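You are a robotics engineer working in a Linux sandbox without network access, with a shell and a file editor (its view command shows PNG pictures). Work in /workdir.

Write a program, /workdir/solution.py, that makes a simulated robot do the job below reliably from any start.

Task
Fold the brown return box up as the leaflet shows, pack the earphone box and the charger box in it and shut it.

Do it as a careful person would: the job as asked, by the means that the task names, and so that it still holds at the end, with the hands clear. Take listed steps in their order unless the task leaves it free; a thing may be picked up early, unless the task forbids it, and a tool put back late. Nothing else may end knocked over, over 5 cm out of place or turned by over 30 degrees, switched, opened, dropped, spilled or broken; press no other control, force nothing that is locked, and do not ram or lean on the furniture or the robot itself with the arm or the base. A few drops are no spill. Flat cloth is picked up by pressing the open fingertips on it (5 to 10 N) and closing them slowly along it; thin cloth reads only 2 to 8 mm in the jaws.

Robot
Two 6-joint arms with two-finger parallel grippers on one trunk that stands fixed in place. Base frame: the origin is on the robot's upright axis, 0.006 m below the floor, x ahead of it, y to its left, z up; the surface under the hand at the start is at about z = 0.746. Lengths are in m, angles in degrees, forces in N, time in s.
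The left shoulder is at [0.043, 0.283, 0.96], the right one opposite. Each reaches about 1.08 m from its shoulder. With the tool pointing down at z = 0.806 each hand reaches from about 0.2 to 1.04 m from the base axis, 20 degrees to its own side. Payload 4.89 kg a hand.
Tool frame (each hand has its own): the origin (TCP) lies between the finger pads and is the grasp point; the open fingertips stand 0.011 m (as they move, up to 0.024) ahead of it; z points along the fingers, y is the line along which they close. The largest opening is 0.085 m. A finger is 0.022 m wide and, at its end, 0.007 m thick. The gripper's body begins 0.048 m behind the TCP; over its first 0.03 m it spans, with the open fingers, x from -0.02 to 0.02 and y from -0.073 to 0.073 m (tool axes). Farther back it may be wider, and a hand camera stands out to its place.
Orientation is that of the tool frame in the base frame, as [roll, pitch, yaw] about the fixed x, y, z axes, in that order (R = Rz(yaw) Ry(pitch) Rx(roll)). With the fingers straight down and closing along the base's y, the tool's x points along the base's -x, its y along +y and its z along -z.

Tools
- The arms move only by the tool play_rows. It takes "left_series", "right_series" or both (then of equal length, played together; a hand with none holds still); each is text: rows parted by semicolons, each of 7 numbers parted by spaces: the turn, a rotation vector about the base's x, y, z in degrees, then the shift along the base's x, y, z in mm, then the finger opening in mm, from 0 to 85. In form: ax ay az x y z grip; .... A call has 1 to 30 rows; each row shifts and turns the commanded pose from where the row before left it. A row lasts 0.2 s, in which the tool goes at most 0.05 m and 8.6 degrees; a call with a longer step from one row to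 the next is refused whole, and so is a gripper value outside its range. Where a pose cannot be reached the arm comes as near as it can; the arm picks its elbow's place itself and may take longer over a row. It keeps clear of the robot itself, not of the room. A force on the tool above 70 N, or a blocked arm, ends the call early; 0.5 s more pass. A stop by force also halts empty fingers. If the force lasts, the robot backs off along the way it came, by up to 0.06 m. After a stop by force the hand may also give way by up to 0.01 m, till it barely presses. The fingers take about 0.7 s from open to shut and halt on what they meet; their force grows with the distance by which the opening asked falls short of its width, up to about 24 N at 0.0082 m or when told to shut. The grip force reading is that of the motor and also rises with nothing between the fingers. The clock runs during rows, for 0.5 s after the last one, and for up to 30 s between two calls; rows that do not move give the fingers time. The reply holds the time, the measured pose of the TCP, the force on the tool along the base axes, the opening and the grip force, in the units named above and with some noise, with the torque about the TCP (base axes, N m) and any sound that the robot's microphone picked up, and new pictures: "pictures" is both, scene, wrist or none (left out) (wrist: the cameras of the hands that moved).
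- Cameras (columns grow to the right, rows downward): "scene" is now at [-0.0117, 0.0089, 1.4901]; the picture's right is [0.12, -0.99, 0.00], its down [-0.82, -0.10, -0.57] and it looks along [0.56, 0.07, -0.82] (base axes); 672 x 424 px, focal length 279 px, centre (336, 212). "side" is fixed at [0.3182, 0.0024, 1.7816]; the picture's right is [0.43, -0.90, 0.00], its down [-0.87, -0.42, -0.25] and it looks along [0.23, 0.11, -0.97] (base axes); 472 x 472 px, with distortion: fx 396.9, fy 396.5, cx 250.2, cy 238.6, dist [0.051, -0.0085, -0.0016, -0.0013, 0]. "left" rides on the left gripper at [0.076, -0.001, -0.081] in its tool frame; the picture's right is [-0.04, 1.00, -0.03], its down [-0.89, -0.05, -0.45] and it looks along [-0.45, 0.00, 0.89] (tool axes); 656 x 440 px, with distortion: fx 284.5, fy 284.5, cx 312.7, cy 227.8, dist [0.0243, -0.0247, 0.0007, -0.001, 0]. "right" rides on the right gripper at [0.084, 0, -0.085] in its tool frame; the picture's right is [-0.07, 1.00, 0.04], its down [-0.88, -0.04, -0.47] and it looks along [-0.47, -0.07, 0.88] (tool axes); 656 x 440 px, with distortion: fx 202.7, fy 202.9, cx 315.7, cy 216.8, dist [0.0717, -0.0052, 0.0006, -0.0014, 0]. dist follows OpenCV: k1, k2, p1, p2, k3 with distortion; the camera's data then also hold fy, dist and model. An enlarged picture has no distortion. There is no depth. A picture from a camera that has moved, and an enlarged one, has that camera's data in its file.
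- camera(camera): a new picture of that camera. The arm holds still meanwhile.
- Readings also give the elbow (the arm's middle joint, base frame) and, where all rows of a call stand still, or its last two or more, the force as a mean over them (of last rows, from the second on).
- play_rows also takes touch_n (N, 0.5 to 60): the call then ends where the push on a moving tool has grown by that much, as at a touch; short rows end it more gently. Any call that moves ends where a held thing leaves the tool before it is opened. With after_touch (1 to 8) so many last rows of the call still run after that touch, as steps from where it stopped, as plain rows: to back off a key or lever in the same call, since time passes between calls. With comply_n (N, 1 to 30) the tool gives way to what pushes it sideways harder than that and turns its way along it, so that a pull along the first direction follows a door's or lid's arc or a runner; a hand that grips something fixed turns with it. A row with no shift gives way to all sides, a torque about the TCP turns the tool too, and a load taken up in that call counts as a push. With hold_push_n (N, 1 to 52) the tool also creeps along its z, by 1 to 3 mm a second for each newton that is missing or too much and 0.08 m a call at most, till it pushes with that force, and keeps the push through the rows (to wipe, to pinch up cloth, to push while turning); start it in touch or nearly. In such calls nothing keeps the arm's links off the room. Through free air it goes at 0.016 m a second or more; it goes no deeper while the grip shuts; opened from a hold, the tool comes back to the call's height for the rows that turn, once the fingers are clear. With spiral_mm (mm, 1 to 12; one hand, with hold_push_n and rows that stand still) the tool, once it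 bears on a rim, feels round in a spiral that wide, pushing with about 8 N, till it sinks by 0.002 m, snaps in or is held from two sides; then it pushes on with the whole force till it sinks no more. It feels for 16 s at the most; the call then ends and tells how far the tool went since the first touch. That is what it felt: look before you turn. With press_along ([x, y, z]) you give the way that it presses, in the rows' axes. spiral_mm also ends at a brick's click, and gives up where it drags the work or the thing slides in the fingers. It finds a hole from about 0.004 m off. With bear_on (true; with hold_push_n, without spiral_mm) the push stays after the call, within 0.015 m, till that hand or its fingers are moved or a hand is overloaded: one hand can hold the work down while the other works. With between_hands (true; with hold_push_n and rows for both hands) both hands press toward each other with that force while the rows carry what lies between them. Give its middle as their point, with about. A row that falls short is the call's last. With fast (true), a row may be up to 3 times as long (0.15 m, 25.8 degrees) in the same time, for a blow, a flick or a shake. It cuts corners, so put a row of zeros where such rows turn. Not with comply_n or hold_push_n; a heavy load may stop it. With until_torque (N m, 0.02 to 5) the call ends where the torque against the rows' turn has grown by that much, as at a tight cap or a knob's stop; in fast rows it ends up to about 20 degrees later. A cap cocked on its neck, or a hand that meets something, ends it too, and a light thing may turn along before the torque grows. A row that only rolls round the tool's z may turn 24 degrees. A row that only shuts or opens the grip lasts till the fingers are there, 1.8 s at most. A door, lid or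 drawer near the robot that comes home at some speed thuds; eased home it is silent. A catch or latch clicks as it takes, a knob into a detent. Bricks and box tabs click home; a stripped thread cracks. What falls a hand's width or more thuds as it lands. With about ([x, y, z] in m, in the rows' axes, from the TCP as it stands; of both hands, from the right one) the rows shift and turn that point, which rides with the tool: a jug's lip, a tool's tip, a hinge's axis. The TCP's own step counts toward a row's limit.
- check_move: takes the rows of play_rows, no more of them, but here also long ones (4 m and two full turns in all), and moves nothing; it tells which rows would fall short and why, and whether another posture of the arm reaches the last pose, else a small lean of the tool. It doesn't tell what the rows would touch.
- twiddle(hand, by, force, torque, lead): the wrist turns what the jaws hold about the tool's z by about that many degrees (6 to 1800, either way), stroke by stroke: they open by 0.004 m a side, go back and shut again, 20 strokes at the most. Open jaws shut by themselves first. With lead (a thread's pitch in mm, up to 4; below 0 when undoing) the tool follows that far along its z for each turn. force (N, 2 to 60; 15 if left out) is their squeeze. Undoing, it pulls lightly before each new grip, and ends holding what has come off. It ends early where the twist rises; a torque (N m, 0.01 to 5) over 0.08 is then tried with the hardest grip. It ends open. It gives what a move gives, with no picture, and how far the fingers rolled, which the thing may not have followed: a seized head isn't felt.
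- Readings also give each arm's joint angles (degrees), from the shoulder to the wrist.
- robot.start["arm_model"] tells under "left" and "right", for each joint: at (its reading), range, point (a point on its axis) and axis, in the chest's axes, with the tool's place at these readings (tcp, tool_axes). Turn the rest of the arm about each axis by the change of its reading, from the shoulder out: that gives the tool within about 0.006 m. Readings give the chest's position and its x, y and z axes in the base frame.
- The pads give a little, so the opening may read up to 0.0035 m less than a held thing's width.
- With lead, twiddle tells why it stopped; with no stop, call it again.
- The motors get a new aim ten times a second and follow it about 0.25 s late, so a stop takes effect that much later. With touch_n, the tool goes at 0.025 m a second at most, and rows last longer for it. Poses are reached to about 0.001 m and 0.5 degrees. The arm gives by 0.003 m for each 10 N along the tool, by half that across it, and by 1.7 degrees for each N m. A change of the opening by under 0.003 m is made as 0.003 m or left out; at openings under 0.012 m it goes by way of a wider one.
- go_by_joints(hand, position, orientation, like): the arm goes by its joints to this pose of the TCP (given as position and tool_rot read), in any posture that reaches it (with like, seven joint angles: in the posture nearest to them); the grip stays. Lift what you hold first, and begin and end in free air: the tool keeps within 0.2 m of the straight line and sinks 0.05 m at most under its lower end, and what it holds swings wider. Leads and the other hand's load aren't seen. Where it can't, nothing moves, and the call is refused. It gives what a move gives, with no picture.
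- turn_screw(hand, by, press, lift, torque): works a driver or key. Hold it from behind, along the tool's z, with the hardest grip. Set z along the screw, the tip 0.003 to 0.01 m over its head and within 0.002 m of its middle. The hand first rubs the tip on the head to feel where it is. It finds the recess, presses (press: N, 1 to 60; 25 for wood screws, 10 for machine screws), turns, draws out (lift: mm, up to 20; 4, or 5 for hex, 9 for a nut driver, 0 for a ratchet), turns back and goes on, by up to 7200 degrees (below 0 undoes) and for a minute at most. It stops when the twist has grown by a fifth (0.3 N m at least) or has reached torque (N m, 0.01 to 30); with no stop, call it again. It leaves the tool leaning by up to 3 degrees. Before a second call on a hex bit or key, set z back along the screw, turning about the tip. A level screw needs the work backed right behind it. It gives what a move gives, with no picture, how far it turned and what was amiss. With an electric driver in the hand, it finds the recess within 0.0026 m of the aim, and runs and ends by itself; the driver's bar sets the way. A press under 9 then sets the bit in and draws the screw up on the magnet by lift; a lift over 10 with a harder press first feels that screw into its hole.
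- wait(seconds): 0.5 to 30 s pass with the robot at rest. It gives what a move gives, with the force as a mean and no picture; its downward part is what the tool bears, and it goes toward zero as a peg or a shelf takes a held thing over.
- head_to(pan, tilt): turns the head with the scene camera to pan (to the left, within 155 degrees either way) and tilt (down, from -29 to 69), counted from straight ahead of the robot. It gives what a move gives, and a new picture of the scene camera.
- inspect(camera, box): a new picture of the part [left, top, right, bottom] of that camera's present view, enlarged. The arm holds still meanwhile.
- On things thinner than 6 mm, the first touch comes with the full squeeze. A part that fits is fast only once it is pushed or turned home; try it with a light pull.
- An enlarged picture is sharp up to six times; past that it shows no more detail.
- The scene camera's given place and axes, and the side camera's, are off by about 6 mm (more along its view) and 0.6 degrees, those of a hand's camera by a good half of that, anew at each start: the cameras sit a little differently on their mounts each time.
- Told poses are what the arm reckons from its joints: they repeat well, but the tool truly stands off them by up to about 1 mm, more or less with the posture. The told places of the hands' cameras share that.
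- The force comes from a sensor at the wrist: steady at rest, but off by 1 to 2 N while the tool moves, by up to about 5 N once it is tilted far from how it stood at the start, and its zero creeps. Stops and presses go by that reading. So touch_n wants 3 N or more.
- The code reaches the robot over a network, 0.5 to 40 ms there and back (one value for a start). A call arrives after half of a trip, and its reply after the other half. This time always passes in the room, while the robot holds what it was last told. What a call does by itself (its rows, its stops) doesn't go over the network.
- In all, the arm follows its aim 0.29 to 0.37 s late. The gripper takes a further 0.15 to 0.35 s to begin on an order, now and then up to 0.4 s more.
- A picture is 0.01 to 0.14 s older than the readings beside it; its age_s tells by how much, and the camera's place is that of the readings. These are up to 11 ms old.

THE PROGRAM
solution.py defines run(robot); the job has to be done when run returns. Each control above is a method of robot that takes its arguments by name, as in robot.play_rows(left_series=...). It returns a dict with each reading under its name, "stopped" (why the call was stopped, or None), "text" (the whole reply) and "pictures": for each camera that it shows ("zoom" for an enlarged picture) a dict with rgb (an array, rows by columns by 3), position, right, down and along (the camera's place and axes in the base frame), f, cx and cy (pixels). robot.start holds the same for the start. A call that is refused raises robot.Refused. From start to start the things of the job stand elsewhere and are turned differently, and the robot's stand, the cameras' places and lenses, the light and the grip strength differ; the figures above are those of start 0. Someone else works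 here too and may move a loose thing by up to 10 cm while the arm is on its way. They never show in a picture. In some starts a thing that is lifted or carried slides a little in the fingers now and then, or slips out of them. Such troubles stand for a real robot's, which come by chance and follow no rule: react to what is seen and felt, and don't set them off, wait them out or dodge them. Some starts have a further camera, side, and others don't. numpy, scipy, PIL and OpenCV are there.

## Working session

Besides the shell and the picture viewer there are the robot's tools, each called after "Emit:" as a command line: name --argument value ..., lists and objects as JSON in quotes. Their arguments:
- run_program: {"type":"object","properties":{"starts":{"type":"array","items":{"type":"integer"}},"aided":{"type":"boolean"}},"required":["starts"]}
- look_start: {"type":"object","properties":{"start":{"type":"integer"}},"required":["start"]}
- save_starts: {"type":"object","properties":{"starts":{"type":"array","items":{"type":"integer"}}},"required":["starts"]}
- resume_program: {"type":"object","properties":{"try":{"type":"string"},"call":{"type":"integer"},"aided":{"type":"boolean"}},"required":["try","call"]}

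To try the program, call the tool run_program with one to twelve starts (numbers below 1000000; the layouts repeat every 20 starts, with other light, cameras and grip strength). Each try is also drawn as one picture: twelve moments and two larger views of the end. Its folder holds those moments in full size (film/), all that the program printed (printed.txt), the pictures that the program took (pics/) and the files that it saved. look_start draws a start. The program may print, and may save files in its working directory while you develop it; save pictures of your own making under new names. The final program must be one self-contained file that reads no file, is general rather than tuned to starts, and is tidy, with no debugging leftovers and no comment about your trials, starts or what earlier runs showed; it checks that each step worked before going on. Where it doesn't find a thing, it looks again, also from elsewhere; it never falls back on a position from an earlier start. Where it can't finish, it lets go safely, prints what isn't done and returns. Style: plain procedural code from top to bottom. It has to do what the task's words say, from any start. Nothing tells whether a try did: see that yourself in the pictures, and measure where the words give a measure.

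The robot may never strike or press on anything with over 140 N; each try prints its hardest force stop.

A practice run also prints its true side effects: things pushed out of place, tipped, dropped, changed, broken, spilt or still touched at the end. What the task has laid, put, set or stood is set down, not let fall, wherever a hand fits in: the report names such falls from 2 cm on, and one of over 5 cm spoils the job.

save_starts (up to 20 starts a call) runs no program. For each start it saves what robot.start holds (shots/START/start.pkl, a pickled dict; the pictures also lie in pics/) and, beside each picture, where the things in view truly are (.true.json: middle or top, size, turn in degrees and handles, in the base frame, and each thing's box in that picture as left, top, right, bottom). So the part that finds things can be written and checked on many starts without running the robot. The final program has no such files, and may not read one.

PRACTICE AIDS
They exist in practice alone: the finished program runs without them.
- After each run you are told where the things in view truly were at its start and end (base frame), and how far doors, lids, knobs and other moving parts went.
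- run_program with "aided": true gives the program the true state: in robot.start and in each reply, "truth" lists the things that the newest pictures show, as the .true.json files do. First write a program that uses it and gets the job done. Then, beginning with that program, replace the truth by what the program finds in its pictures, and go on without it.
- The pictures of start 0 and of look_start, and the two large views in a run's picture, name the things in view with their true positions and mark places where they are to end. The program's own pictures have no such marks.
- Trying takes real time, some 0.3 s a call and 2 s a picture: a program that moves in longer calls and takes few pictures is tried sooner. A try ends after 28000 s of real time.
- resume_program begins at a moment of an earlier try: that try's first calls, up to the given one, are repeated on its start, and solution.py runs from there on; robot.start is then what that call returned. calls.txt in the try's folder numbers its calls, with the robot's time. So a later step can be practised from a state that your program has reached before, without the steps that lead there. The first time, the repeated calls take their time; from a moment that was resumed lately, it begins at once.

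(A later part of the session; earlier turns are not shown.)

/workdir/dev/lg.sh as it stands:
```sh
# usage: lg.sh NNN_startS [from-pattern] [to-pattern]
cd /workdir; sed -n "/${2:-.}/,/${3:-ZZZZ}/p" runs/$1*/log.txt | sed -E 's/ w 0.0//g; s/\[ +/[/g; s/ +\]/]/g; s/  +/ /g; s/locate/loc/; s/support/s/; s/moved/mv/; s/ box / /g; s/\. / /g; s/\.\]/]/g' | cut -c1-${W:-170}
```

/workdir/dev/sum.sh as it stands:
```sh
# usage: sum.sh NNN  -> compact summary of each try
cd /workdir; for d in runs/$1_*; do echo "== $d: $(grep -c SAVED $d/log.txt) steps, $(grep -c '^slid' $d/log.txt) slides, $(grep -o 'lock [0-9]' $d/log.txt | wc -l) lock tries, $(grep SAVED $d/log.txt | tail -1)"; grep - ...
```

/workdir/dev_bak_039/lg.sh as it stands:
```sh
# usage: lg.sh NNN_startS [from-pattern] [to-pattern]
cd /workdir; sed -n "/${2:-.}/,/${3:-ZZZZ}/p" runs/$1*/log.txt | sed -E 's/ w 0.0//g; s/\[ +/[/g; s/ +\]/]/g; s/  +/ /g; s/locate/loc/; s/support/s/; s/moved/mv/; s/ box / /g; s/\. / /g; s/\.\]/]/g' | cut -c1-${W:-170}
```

Emit:
run_program --starts '[17,3,14,9]' --aided true

```text
start 17: the program ran to its end; ended at 824 s after 358 calls; force stops 0; side effects: none; picture: runs/040_start17/film.png
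truly, at the start (base frame, m): brown return box middle [0.506, -0.069, 0.751], turned -124.0 degrees; earphone box middle [0.501, 0.235, 0.759], turned 0.0 degrees; brown return box inside top [0.507, -0.07, 0.753], turned -124.0 degrees; charger box middle [0.399, -0.236, 0.759], turned -144.0 degrees; leaflet middle [0.955, 0.19, 0.882], turned -89.0 degrees; brown return box lid flap middle [0.738, -0.227, 0.751], turned to 0.0 degrees (shut 90.0, open 0.0); brown return box right lid wing middle [0.605, -0.268, 0.751], turned to 0.0 degrees (shut 90.0, open 0.0); brown return box lid middle [0.664, -0.177, 0.751], turned to 0.0 degrees (shut 90.0, open 0.0); brown return box right back ear middle [0.519, -0.222, 0.751], turned to 0.0 degrees (shut 90.0, open 0.0); green plug middle [0.642, 0.575, 0.755], turned -87.0 degrees; brown return box back wall middle [0.587, -0.124, 0.751], turned to -0.0 degrees (shut 90.0, open 0.0); brown return box left lid wing middle [0.728, -0.089, 0.751], turned to 0.0 degrees (shut 90.0, open 0.0); brown return box left side middle [0.573, 0.03, 0.751], turned to 0.0 degrees (shut 90.0, open 0.0); brown return box left front ear middle [0.489, 0.087, 0.751], turned to -0.0 degrees (shut 90.0, open 0.0); teal t-shirt middle [0.587, -0.621, 0.789], its own corners (two of the hem, then the upper outer ends) [[0.579, -0.586, 0.755], [0.562, -0.608, 0.755], [0.596, -0.696, 0.754], [0.531, -0.515, 0.754]], the middle of its top edge [0.621, -0.571, 0.757], 19% lying open; folded orange t-shirt middle [0.869, -0.633, 0.81], turned -97.0 degrees
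truly, at the end (base frame, m): brown return box middle [0.496, -0.017, 0.751], turned -91.0 degrees; brown return box left lid wing middle [0.501, 0.072, 0.783], turned to 93.1 degrees (shut 90.0, open 0.0); brown return box left side middle [0.497, 0.078, 0.776], turned to 89.2 degrees (shut 90.0, open 0.0); brown return box lid middle [0.503, -0.017, 0.802], turned to 92.4 degrees (shut 90.0, open 0.0); brown return box wall top middle [0.426, -0.016, 0.802], turned to 87.3 degrees (shut 90.0, open 0.0); brown return box lid flap middle [0.434, -0.016, 0.781], turned to 87.3 degrees (shut 90.0, open 0.0); brown return box inner wall middle [0.43, -0.016, 0.777], turned to 91.9 degrees (shut 90.0, open 0.0); brown return box front wall middle [0.422, -0.016, 0.776], turned to 89.4 degrees (shut 90.0, open 0.0); brown return box back wall middle [0.57, -0.018, 0.776], turned to 87.5 degrees (shut 90.0, open 0.0); teal t-shirt middle [0.587, -0.621, 0.789], its own corners (two of the hem, then the upper outer ends) [[0.579, -0.586, 0.755], [0.562, -0.608, 0.755], [0.596, -0.696, 0.754], [0.531, -0.515, 0.754]], the middle of its top edge [0.621, -0.571, 0.757], 19% lying open; brown return box right front ear middle [0.425, -0.079, 0.777], turned to 89.6 degrees (shut 90.0, open 0.0); returns basket middle [0.583, -0.615, 0.771], turned -97.0 degrees; brown return box right side middle [0.495, -0.112, 0.776], turned to 89.2 degrees (shut 90.0, open 0.0); brown return box right lid wing middle [0.499, -0.106, 0.783], turned to 93.2 degrees (shut 90.0, open 0.0)
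truly, parts that move: brown return box lid flap turns from 90 (shut) to 0 (open) degrees: 0 at the start, 0 to 113.5 on the way, 87.3 at the end; brown return box right lid wing turns from 90 (shut) to 0 (open) degrees: 0 at the start, 0 to 172 on the way, 93.2 at the end; brown return box lid turns from 90 (shut) to 0 (open) degrees: 0 at the start, -1.6 to 92.4 on the way, 92.4 at the end; brown return box right back ear turns from 90 (shut) to 0 (open) degrees: 0 at the start, -73.6 to 159.8 on the way, 89.4 at the end; brown return box back wall turns from 90 (shut) to 0 (open) degrees: -0 at the start, -0.6 to 90.5 on the way, 87.5 at the end; brown return box left lid wing turns from 90 (shut) to 0 (open) degrees: 0 at the start, 0 to 172 on the way, 93.1 at the end; brown return box left side turns from 90 (shut) to 0 (open) degrees: 0 at the start, 0 to 159 on the way, 89.2 at the end; brown return box left front ear turns from 90 (shut) to 0 (open) degrees: -0 at the start, -71.6 to 155 on the way, 89.6 at the end

start 3: the program ran to its end; ended at 1022 s after 444 calls; force stops 0; side effects: none; picture: runs/040_start3/film.png
truly, at the start (base frame, m): brown return box middle [0.443, -0.049, 0.746], turned -118.0 degrees; earphone box middle [0.479, 0.231, 0.753], turned 74.0 degrees; brown return box inside top [0.445, -0.05, 0.748], turned -118.0 degrees; charger box middle [0.388, -0.266, 0.754], turned 51.0 degrees; leaflet middle [0.869, 0.286, 0.878], turned -94.0 degrees; brown return box right lid wing middle [0.577, -0.245, 0.746], turned to 0.0 degrees (shut 90.0, open 0.0); brown return box right back ear middle [0.478, -0.205, 0.746], turned to 0.0 degrees (shut 90.0, open 0.0); brown return box lid middle [0.626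, -0.147, 0.746], turned to 0.0 degrees (shut 90.0, open 0.0); brown return box left side middle [0.501, 0.058, 0.746], turned to -0.0 degrees (shut 90.0, open 0.0); brown return box lid flap middle [0.711, -0.192, 0.746], turned to 0.0 degrees (shut 90.0, open 0.0); brown return box left back ear middle [0.592, 0.009, 0.746], turned to 0.0 degrees (shut 90.0, open 0.0); brown return box back wall middle [0.537, -0.099, 0.746], turned to -0.0 degrees (shut 90.0, open 0.0); brown return box left front ear middle [0.407, 0.108, 0.746], turned to -0.0 degrees (shut 90.0, open 0.0); brown return box right side middle [0.386, -0.156, 0.746], turned to -0.0 degrees (shut 90.0, open 0.0); teal t-shirt middle [0.596, -0.601, 0.785], its own corners (two of the hem, then the upper outer ends) [[0.585, -0.567, 0.75], [0.57, -0.59, 0.75], [0.611, -0.675, 0.75], [0.532, -0.499, 0.75]], the middle of its top edge [0.627, -0.548, 0.752], 19% lying open; brown return box left lid wing middle [0.681, -0.051, 0.746], turned to 0.0 degrees (shut 90.0, open 0.0)
truly, at the end (base frame, m): brown return box middle [0.478, -0.032, 0.746], turned -95.0 degrees; earphone box middle [0.482, 0.012, 0.756], turned 86.0 degrees; brown return box inside top [0.48, -0.033, 0.748], turned -95.0 degrees; charger box middle [0.476, -0.062, 0.757], turned 85.0 degrees; green plug middle [0.51, 0.534, 0.75], turned -113.0 degrees; green lead middle [0.405, 0.6, 0.747]; brown return box right lid wing middle [0.544, -0.126, 0.859], turned to 94.1 degrees (shut 90.0, open 0.0); green plug middle [0.544, 0.591, 0.75], turned -106.0 degrees; teal t-shirt middle [0.596, -0.601, 0.785], its own corners (two of the hem, then the upper outer ends) [[0.585, -0.567, 0.75], [0.57, -0.59, 0.75], [0.611, -0.675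, 0.75], [0.532, -0.499, 0.75]], the middle of its top edge [0.627, -0.548, 0.752], 19% lying open; brown return box right side middle [0.469, -0.126, 0.774], turned to 89.2 degrees (shut 90.0, open 0.0); returns basket middle [0.591, -0.595, 0.767], turned -92.0 degrees; brown return box lid flap middle [0.54, -0.038, 0.949], turned to 26.7 degrees (shut 90.0, open 0.0); brown return box right front ear middle [0.397, -0.088, 0.775], turned to 89.6 degrees (shut 90.0, open 0.0); brown return box right back ear middle [0.548, -0.103, 0.775], turned to 87.6 degrees (shut 90.0, open 0.0); black plug middle [0.524, 0.685, 0.749], turned -92.0 degrees; brown return box left lid wing middle [0.559, 0.048, 0.859], turned to 94.0 degrees (shut 90.0, open 0.0)
truly, parts that move: brown return box right lid wing turns from 90 (shut) to 0 (open) degrees: 0 at the start, 0 to 172 on the way, 94.1 at the end; brown return box right back ear turns from 90 (shut) to 0 (open) degrees: 0 at the start, -75.7 to 161.9 on the way, 87.6 at the end; brown return box lid turns from 90 (shut) to 0 (open) degrees: 0 at the start, -0.7 to 90.8 on the way, 52.8 at the end; brown return box left side turns from 90 (shut) to 0 (open) degrees: -0 at the start, -0 to 159.9 on the way, 89.2 at the end; brown return box lid flap turns from 90 (shut) to 0 (open) degrees: 0 at the start, 0 to 111.9 on the way, 26.7 at the end; brown return box left back ear turns from 90 (shut) to 0 (open) degrees: 0 at the start, -74.2 to 161.2 on the way, 86.9 at the end; brown return box back wall turns from 90 (shut) to 0 (open) degrees: -0 at the start, -1.1 to 90.4 on the way, 51.3 at the end; brown return box left front ear turns from 90 (shut) to 0 (open) degrees: -0 at the start, -74.5 to 155.1 on the way, 89.6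 at the end

start 14: the program ran to its end; ended at 757 s after 338 calls; force stops 0; side effects: none; picture: runs/040_start14/film.png
truly, at the start (base frame, m): brown return box middle [0.482, 0.05, 0.74], turned -109.0 degrees; earphone box middle [0.433, 0.421, 0.748], turned -8.0 degrees; brown return box inside top [0.484, 0.049, 0.742], turned -109.0 degrees; charger box middle [0.332, -0.132, 0.747], turned -148.0 degrees; leaflet middle [0.852, 0.315, 0.871], turned -77.0 degrees; brown return box right back ear middle [0.544, -0.088, 0.74], turned to 0.0 degrees (shut 90.0, open 0.0); brown return box back wall middle [0.583, 0.015, 0.74], turned to -0.0 degrees (shut 90.0, open 0.0); brown return box right lid wing middle [0.649, -0.113, 0.74], turned to 0.0 degrees (shut 90.0, open 0.0); brown return box right side middle [0.446, -0.054, 0.74], turned to -0.0 degrees (shut 90.0, open 0.0); brown return box lid middle [0.678, -0.019, 0.74], turned to 0.0 degrees (shut 90.0, open 0.0); brown return box left back ear middle [0.617, 0.119, 0.74], turned to 0.0 degrees (shut 90.0, open 0.0); brown return box right front ear middle [0.349, -0.019, 0.74], turned to -0.0 degrees (shut 90.0, open 0.0); brown return box lid flap middle [0.77, -0.051, 0.74], turned to 0.0 degrees (shut 90.0, open 0.0); green plug middle [0.508, 0.611, 0.744], turned -90.0 degrees; brown return box left lid wing middle [0.714, 0.073, 0.74], turned to 0.0 degrees (shut 90.0, open 0.0); brown return box left side middle [0.519, 0.154, 0.74], turned to -0.0 degrees (shut 90.0, open 0.0)
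truly, at the end (base frame, m): brown return box middle [0.507, 0.009, 0.74], turned -97.0 degrees; brown return box left lid wing middle [0.52, 0.084, 0.775], turned to 93.5 degrees (shut 90.0, open 0.0); brown return box left side middle [0.517, 0.09, 0.769], turned to 89.3 degrees (shut 90.0, open 0.0); brown return box lid middle [0.514, 0.008, 0.797], turned to 92.1 degrees (shut 90.0, open 0.0); brown return box wall top middle [0.433, 0.018, 0.797], turned to 88.9 degrees (shut 90.0, open 0.0); teal t-shirt middle [0.594, -0.505, 0.779], its own corners (two of the hem, then the upper outer ends) [[0.583, -0.47, 0.744], [0.568, -0.493, 0.744], [0.609, -0.578, 0.744], [0.53, -0.403, 0.744]], the middle of its top edge [0.624, -0.452, 0.746], 19% lying open; brown return box lid flap middle [0.441, 0.017, 0.773], turned to 87.7 degrees (shut 90.0, open 0.0); brown return box inner wall middle [0.437, 0.017, 0.769], turned to 90.4 degrees (shut 90.0, open 0.0); brown return box back wall middle [0.586, 0.0, 0.769], turned to 87.8 degrees (shut 90.0, open 0.0); brown return box front wall middle [0.429, 0.018, 0.769], turned to 89.5 degrees (shut 90.0, open 0.0); returns basket middle [0.589, -0.499, 0.762], turned -92.0 degrees; leaflet middle [0.852, 0.315, 0.871], turned -77.0 degrees; brown return box right back ear middle [0.576, -0.052, 0.769], turned to 89.5 degrees (shut 90.0, open 0.0); brown return box right front ear middle [0.427, -0.036, 0.769], turned to 89.6 degrees (shut 90.0, open 0.0); brown return box right lid wing middle [0.502, -0.067, 0.775], turned to 93.4 degrees (shut 90.0, open 0.0); brown return box right side middle [0.498, -0.072, 0.769], turned to 89.3 degrees (shut 90.0, open 0.0)
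truly, parts that move: brown return box right back ear turns from 90 (shut) to 0 (open) degrees: 0 at the start, -76.2 to 159.8 on the way, 89.5 at the end; brown return box back wall turns from 90 (shut) to 0 (open) degrees: -0 at the start, -0.1 to 90.4 on the way, 87.8 at the end; brown return box right lid wing turns from 90 (shut) to 0 (open) degrees: 0 at the start, 0 to 172 on the way, 93.4 at the end; brown return box right side turns from 90 (shut) to 0 (open) degrees: -0 at the start, -0 to 160.5 on the way, 89.3 at the end; brown return box lid turns from 90 (shut) to 0 (open) degrees: 0 at the start, -0.8 to 92.1 on the way, 92.1 at the end; brown return box left back ear turns from 90 (shut) to 0 (open) degrees: 0 at the start, -75.9 to 159.8 on the way, 89.5 at the end; brown return box right front ear turns from 90 (shut) to 0 (open) degrees: -0 at the start, -76.4 to 155.8 on the way, 89.6 at the end; brown return box lid flap turns from 90 (shut) to 0 (open) degrees: 0 at the start, 0 to 109.1 on the way, 87.7 at the end

start 9: the program ran to its end; ended at 831 s after 365 calls; force stops 0; side effects: none; picture: runs/040_start9/film.png
truly, at the start (base frame, m): brown return box middle [0.483, -0.076, 0.739], turned -116.0 degrees; earphone box middle [0.348, 0.297, 0.747], turned -93.0 degrees; brown return box inside top [0.485, -0.076, 0.74], turned -116.0 degrees; charger box middle [0.462, -0.283, 0.746], turned 43.0 degrees; leaflet middle [0.799, 0.22, 0.87], turned -71.0 degrees; brown return box right lid wing middle [0.611, -0.255, 0.739], turned to 0.0 degrees (shut 90.0, open 0.0); brown return box right back ear middle [0.52, -0.223, 0.739], turned to 0.0 degrees (shut 90.0, open 0.0); brown return box lid middle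 [0.654, -0.158, 0.739], turned to -0.0 degrees (shut 90.0, open 0.0); brown return box lid flap middle [0.733, -0.196, 0.739], turned to 0.0 degrees (shut 90.0, open 0.0); brown return box back wall middle [0.571, -0.118, 0.739], turned to -0.0 degrees (shut 90.0, open 0.0); brown return box left side middle [0.534, 0.03, 0.739], turned to -0.0 degrees (shut 90.0, open 0.0); brown return box left back ear middle [0.621, -0.012, 0.739], turned to 0.0 degrees (shut 90.0, open 0.0); brown return box right side middle [0.433, -0.181, 0.739], turned to -0.0 degrees (shut 90.0, open 0.0); brown return box left lid wing middle [0.703, -0.064, 0.739], turned to 0.0 degrees (shut 90.0, open 0.0); brown return box left front ear middle [0.446, 0.072, 0.739], turned to -0.0 degrees (shut 90.0, open 0.0); teal t-shirt middle [0.61, -0.598, 0.777], its own corners (two of the hem, then the upper outer ends) [[0.597, -0.564, 0.743], [0.584, -0.588, 0.743], [0.63, -0.671, 0.742], [0.54, -0.501, 0.742]], the middle of its top edge [0.637, -0.543, 0.744], 19% lying open
truly, at the end (base frame, m): brown return box middle [0.445, -0.049, 0.739], turned -101.0 degrees; brown return box left lid wing middle [0.465, 0.034, 0.772], turned to 93.4 degrees (shut 90.0, open 0.0); brown return box left side middle [0.462, 0.04, 0.765], turned to 89.3 degrees (shut 90.0, open 0.0); brown return box lid middle [0.452, -0.05, 0.792], turned to 92.4 degrees (shut 90.0, open 0.0); brown return box wall top middle [0.378, -0.036, 0.792], turned to 86.1 degrees (shut 90.0, open 0.0); brown return box lid flap middle [0.386, -0.038, 0.77], turned to 87.4 degrees (shut 90.0, open 0.0); brown return box inner wall middle [0.382, -0.037, 0.766], turned to 93.1 degrees (shut 90.0, open 0.0); brown return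 box front wall middle [0.375, -0.035, 0.765], turned to 89.5 degrees (shut 90.0, open 0.0); brown return box back wall middle [0.515, -0.063, 0.765], turned to 87.6 degrees (shut 90.0, open 0.0); leaflet middle [0.799, 0.22, 0.87], turned -71.0 degrees; brown return box right lid wing middle [0.432, -0.133, 0.772], turned to 93.5 degrees (shut 90.0, open 0.0); brown return box right side middle [0.427, -0.138, 0.765], turned to 89.3 degrees (shut 90.0, open 0.0); teal t-shirt middle [0.61, -0.598, 0.777], its own corners (two of the hem, then the upper outer ends) [[0.597, -0.564, 0.743], [0.584, -0.588, 0.743], [0.63, -0.671, 0.742], [0.54, -0.501, 0.742]], the middle of its top edge [0.637, -0.543, 0.744], 19% lying open; brown return box right back ear middle [0.499, -0.122, 0.766], turned to 89.5 degrees (shut 90.0, open 0.0); returns basket middle [0.605, -0.593, 0.758], turned -88.0 degrees; green plug middle [0.443, 0.505, 0.742], turned -123.0 degrees
truly, parts that move: brown return box right lid wing turns from 90 (shut) to 0 (open) degrees: 0 at the start, 0 to 172 on the way, 93.5 at the end; brown return box right back ear turns from 90 (shut) to 0 (open) degrees: 0 at the start, -76.2 to 161.1 on the way, 89.5 at the end; brown return box lid turns from 90 (shut) to 0 (open) degrees: -0 at the start, -0.2 to 92.4 on the way, 92.4 at the end; brown return box lid flap turns from 90 (shut) to 0 (open) degrees: 0 at the start, 0 to 113 on the way, 87.4 at the end; brown return box back wall turns from 90 (shut) to 0 (open) degrees: -0 at the start, -1.1 to 90.5 on the way, 87.6 at the end; brown return box left side turns from 90 (shut) to 0 (open) degrees: -0 at the start, -0 to 160 on the way, 89.3 at the end; brown return box left back ear turns from 90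 (shut) to 0 (open) degrees: 0 at the start, -74.5 to 160.9 on the way, 89.5 at the end; brown return box right side turns from 90 (shut) to 0 (open) degrees: -0 at the start, -0 to 160.5 on the way, 89.3 at the end
```

```bash
cd /workdir && sh dev/sum.sh 040
```

```text
== runs/040_start14: 10 steps, 1 slides, 1 lock tries, SAVED step9 t=756.8
148:  side 0.74  bw=88 ls=88 rs=89 fw=84 iw=90 lw=96 rw=95 f=90 l=92
== runs/040_start17: 10 steps, 1 slides, 2 lock tries, SAVED step9 t=823.8
TROUBLE the inner wall's tabs do not hold
157:  side 0.98  bw=86 ls=89 rs=89 fw=87 iw=90 lw=95 rw=95 f=90 l=90
== runs/040_start3: 10 steps, 1 slides, 4 lock tries, SAVED step9 t=1021.9
TROUBLE the inner wall's tabs do not hold
155:  side 0.74  bw=48 ls=89 rs=89 fw=88 iw=90 lw=95 rw=95 f=58 l=52
TROUBLE the lid does not stay shut
162:  side 0.83  bw=55 ls=89 rs=89 fw=88 iw=90 lw=96 rw=96 f=58 l=47
TROUBLE the return box is not to be seen
169:  side 0.84  bw=55 ls=89 rs=89 fw=88 iw=90 lw=96 rw=96 f=58 l=48
TROUBLE the return box is not to be seen
176:  side 0.84  bw=55 ls=89 rs=89 fw=88 iw=90 lw=96 rw=96 f=58 l=47
TROUBLE the return box is not to be seen
181:Stopped, because the return box is not to be seen. Not done: shut the lid.
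== runs/040_start9: 10 steps, 1 slides, 4 lock tries, SAVED step9 t=830.4
TROUBLE the inner wall's tabs do not hold
154:  side 1.00  bw=87 ls=89 rs=89 fw=90 iw=90 lw=95 rw=96 f=90 l=91
```

```bash
cd /workdir; for s in 17 3 9 14; do echo == $s; W=150 sh dev/lg.sh 040_start$s "released" "SAVED step4" | grep -v -E "find |room|END|loc 25|SAVED|STOPPED" | sed -E 's/\| r .*//' | paste - - ; done; W=190 sh dev/lg.sh 040_start3 "SAVED step8" "TROUBLE" | sed -E 's/\| est.*//'
```

```text
== 17
 T released [0.6 -1.1 -0.4] -0 0 fw=52 iw=33 lfe=84 rfe=83 wt=11	upright t=371 | l [-45.1 29.3 72.8] err [-0.6 -0.6 0.7] F [-3.7 -0.5 -0.4] w 85.1 
 T [0.9 -0.3 -0.4] -0 0 fw=87 lfe=89 rfe=89	rolled t=386 | l [-58.6 29.5 26.3] err [9.7 -0.4 12.3] F [17.5 4 24.5] w 48.6 
 T [1.9 -0.3 -0.4] -0 0 fw=78 iw=117 ls=90 rs=91 wt=7	TROUBLE the inner wall's tabs do not hold
 T [0.1 -0.1 -0.4] -0 0 	upright t=426 | l [-45.8 30.7 73.2] err [-1.3 0.6 1.1] F [-3.4 0.2 0.6] w 85.1 
 T [0.2 -0.4 -0.4] -0 0 fw=86 lfe=89 rfe=89 rs=83	rolled t=446 | l [-67.1 29.3 16.3] err [1.8 -0.5 2.3] F [1.6 0.1 2.8] w 12.9 
 T [1.2 -0.4 -0.4] -0 0 fw=90 iw=122 ls=88 rs=88 wt=51	 TEXT t=458 heard: click, click
== 3
 T released [0.3 -1 -0.4] -0 0 fw=51 iw=30 lfe=84 rfe=84 wt=21	upright t=371 | l [-50 29.9 78.7] err [-0.4 -0.1 1.2] F [-2.4 -1.8 2.1] w 85.3 
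 T [0.9 0.2 -0.4] -0 0 fw=87 lfe=89 rfe=89	rolled t=387 | l [-62.9 28.2 24.3] err [10.1 -1.8 10.3] F [22.9 -0.2 17.3] w 48.0 
 T [-2.1 -0.8 -0.4] 1 0 fw=85 iw=123 ls=91 rs=91 wt=7	TROUBLE the inner wall's tabs do not hold
 T [0.4 -0.7 -0.4] -0 0 	upright t=429 | l [-50.4 30.5 78.2] err [-0.8 0.5 0.6] F [-2 -2.3 1.6] w 85.3 
 T [0.5 -0.7 -0.4] -0 0 fw=87 lfe=89 ls=85 rfe=89	rolled t=445 | l [-71.9 30 13.7] err [1.8 0.1 -0.3] F [3.9 -0.9 0.4] w 12.4 
 T [1.5 -0.7 -0.4] -0 0 fw=90 iw=121 ls=88 wt=53	 lock 28 14 lock 28 10.7 lock 28 0 TEXT t=458 heard: click, click
== 9
 T released [1.1 0.3 0.4] 0 0 fw=51 iw=31 lfe=84 rfe=83 wt=16	upright t=371 | l [-42.3 29.8 75.5] err [-0.3 -0.2 0.7] F [-1.9 -1.3 3] w 85.3 
 T [1.8 -0.4 0.4] 0 0 fw=87 lfe=89 rfe=89	rolled t=387 | l [-56.3 29.5 17.8] err [9.4 -0.5 3.8] F [25.1 -1.8 2.3] w 43.5 
 T [-1.3 0.2 0.4] 1 0 fw=86 iw=124 ls=90 rs=90 wt=10	TROUBLE the inner wall's tabs do not hold
 T [0.9 -0.2 0.4] 0 0 	upright t=428 | l [-42.5 29.6 75] err [-0.4 -0.4 0.2] F [-1.9 0.1 1.9] w 85.3 
 T [1.1 -0.1 0.4] 0 0 fw=88 lfe=89 rfe=89	rolled t=445 | l [-65.1 29.7 13.6] err [1.2 -0.1 -0.4] F [1.4 0.1 1.4] w 13.2 
 T [1.1 -0.1 0.4] 0 0 fw=90 iw=123 ls=87 rs=87 wt=51	 lock 28 14 lock 28 10.7 lock 28 0 TEXT t=458 heard: click, click
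== 14
 T released [-1.2 -0.4 -0.6] -0 0 fw=51 iw=37 lfe=84 rfe=84 wt=30	upright t=370 | l [-49.9 30 79.1] err [-0.5 0 0.1] F [-2.4 -1.2 1.8] w 85.1 
 T [-0.1 -0.1 -0.6] -0 0 fw=88 lfe=89 rfe=89	rolled t=385 | l [-72.6 29.9 13.5] err [0.9 0 -0.5] F [3.8 0.4 -0.1] w 13.5 
 T [-0.1 -0.1 -0.6] -0 0 fw=90 iw=116 ls=88 rs=87 wt=58	 TEXT t=394 heard: click, click
SAVED step8 t=756.8
lifted t=766 | l [181.8 87.5 104.4] err [0.7 -0 0.2] F [0.6 -1 -0.1] w 3.2
 T [0.9 1.5 1.6] -0 1 bw=38 iw=91 l=2 lbe=86 lf=59 lfe=90 llw=96 rlw=94
 loc 25 0.84/0.88 mv [-1.3 2.5] -0.3 => T [1.2 -1 -0.4] -0 0 bw=31 llw=94 
 T pinned [1.2 -0 1.6] -0 1 fw=90
back t=788 | l [-72.8 28.9 59.8] err [-0.4 -0.3 -1.8] F [0 0.2 20.3] | r [91.9 -67.4 168.2] err [-0.5 0.7 -0.4] F [0.6 0.8 -1]
 T [0.2 -1 1.6] 1 1 l=8 rbe=89
lid t=791 | l [-72.8 28.8 59.9] err [-0.6 -0.3 -1.9] F [-0.3 0.3 18.7] | r [-11 -68.7 126.3] err [2 -0.6 2.2] F [5.1 -0.3 5.6]
 T [-0.8 -2 -0.4] -0 0 l=54 lf=56
 T ready [-3.8 -3 -0.4] -2 0 bw=90 l=65 lf=52
 T took [-3.8 -3 -0.4] -2 0 lf=60
 T stop [-2.8 -3 -0.4] -2 0 lbe=90 lf=62
flap t=805 | l [-65.5 20.1 85.8] err [-1.1 0.2 0.9] F [-3.4 -1.8 3.2] | r [93.6 19.9 35.1] err [1.1 -0.1 -0.2] F [3.6 0.8 -0.4]
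 T [-0.8 -3 -0.4] -3 0 l=68 lf=101
in t=807 | l [-68.8 20 68.1] err [-0.6 0.1 1.1] F [-3.4 -0.6 3] | r [93.9 19.9 35.1] err [1.4 -0.1 -0.2] F [4.1 0.3 -0.6]
 T [-0.8 -3 -0.4] -3 0 l=76
 T on lid [15.2 -6 -0.4] -5 0 bw=88 l=80 lf=60
down t=816 | r [-32.4 -68.2 65.5] err [0.6 -0.1 3.8] F [1.1 0.6 8.9]
 T [15.2 -6 -0.4] -5 0 l=91 lf=4
 loc 25 0.66/0.71 0.67/0.71 0.67/0.69 0.66/0.64 0.87/0.95 0.73/0.63 0.63/0.36 0.66/0.36 mv [14.3 -5.8] -5.3 => T [0.9 -0.2 -0.4] 0 0 lf=27 rbe=88 
 shape {'back wall': 65, 'lid': 35, 'flap': 58} [-4151 -4843 -7196 -8613 0 -3843 -7868 -11216]
 side 0.74 => T [0.8 -0.1 -0.4] 0 0 bw=49 l=51 lbe=87 
TROUBLE the lid does not stay shut
```

```bash
cd /workdir && for s in 17 9 14; do echo == $s; W=150 sh dev/lg.sh 040_start$s "T lifted" "released" | sed -E 's/t=[0-9]+ \| l//; s/ T \[[^]]*\] -?[0-9] [0-9]//' | tail -n +2 | paste - - ; done
```

```text
== 17
under  [-152 30 7.4] err [-0.5 0.1 1.4] F [-4.5 0.3 1]	 fw=4 iw=45 wt=8
pass 1  [-75.1 29.9 64.8] err [-0.6 -0.1 1.5] F [-2.5 -0.9 2.6]	 fw=86 iw=34 lfe=89 rfe=89 rs=83 wt=6
pass 2  [-77 30 79.3] err [0.2 0 -1.1] F [-2.5 -0.4 -1]	 fw=82 iw=27 ls=82 wt=3
bent  [-63 30.1 77.5] err [-0 0.1 -1] F [-1.8 0.2 0.7]	 fw=90 iw=30
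bent  [-53 30 67.2] err [-0.1 -0 0.7] F [-2.6 -0.5 5.2]	 iw=50 lfe=98 rfe=98 wt=13
bent  [-49.4 30.1 60.5] err [0.4 0.1 3] F [-1.3 1.1 8.3]	 fw=92 iw=62 lfe=101 rfe=101 wt=22
bent  [-48.1 29.9 56.6] err [-0.2 -0.1 6] F [-7.3 2.1 17.5]	 iw=66 wt=28
 T released [0.6 -1.1 -0.4] -0 0 fw=52 iw=33 lfe=84 rfe=83 wt=11	
== 9
under  [-152.1 29.9 7.5] err [-0.4 -0 1.5] F [-4 0.3 2.1]	 iw=49 wt=9
pass 1  [-71.5 29.8 68] err [0.3 -0.1 2.1] F [-1.6 -0.9 2.9]	 fw=86 iw=35 lfe=89 rfe=89 rs=84 wt=6
pass 2  [-74.9 30.6 81.3] err [-0.3 0.6 -1.8] F [-1.1 -0.1 -0.1]	 fw=81 iw=29 ls=83 wt=3
bent  [-61.2 30.2 79.7] err [-0.7 0.2 -1.5] F [-0.8 -1.4 1.5]	 fw=89 iw=32
bent  [-51.2 30.2 69.4] err [-0.9 0.1 0.1] F [-2.1 0.4 5.7]	 fw=91 iw=51 lfe=97 rfe=97 wt=13
bent  [-47.2 29.9 62.1] err [0.3 -0.1 1.9] F [-1.3 0.3 9.6]	 iw=60 lfe=102 rfe=102 wt=28
bent  [-46.1 30 58.3] err [-0.6 0.1 5.1] F [-5.4 2.1 16.9]	 wt=37
 T released [1.1 0.3 0.4] 0 0 fw=51 iw=31 lfe=84 rfe=83 wt=16	
== 14
under  [-164.7 29.8 10.5] err [-1.4 -0.1 4.4] F [-9.8 -0.4 11.6]	 iw=52 wt=7
pass 1  [-77.7 29.7 71.9] err [0.9 -0.3 1.6] F [-1.6 -1 3.9]	 fw=87 iw=36 lfe=89 ls=86 rfe=89 rs=86
pass 2  [-82.3 30.7 85.5] err [-0.4 0.7 -2] F [-1.6 -0 1.8]	 fw=81 iw=30 wt=3
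bent  [-68.2 30.5 84.3] err [-0.2 0.5 -1.2] F [-1.6 -0.5 0.8]	 fw=89 iw=32
bent  [-59.2 30.5 73.2] err [-1.3 0.5 -0.3] F [-3.7 0.1 5.2]	 iw=52 wt=14
bent  [-55.4 30.8 65.9] err [-0.6 0.9 1.3] F [-2.4 0.2 7.9]	 iw=58 lfe=92 rfe=92 wt=30
bent  [-53.1 30.7 58.4] err [-0.2 0.7 0.9] F [-1 -0.7 7.3]	 lfe=94 rfe=94 wt=52
bent  [-51.6 30.3 53.7] err [0.3 0.2 3.1] F [0.8 1 10.1]	 iw=63 wt=58
bent  [-49.7 30.6 45.7] err [1.3 0.6 2.2] F [1.6 -0.3 8.4]	 fw=88 iw=76 lfe=89 rfe=89
 T released [-1.2 -0.4 -0.6] -0 0 fw=51 iw=37 lfe=84 rfe=84 wt=30	
```

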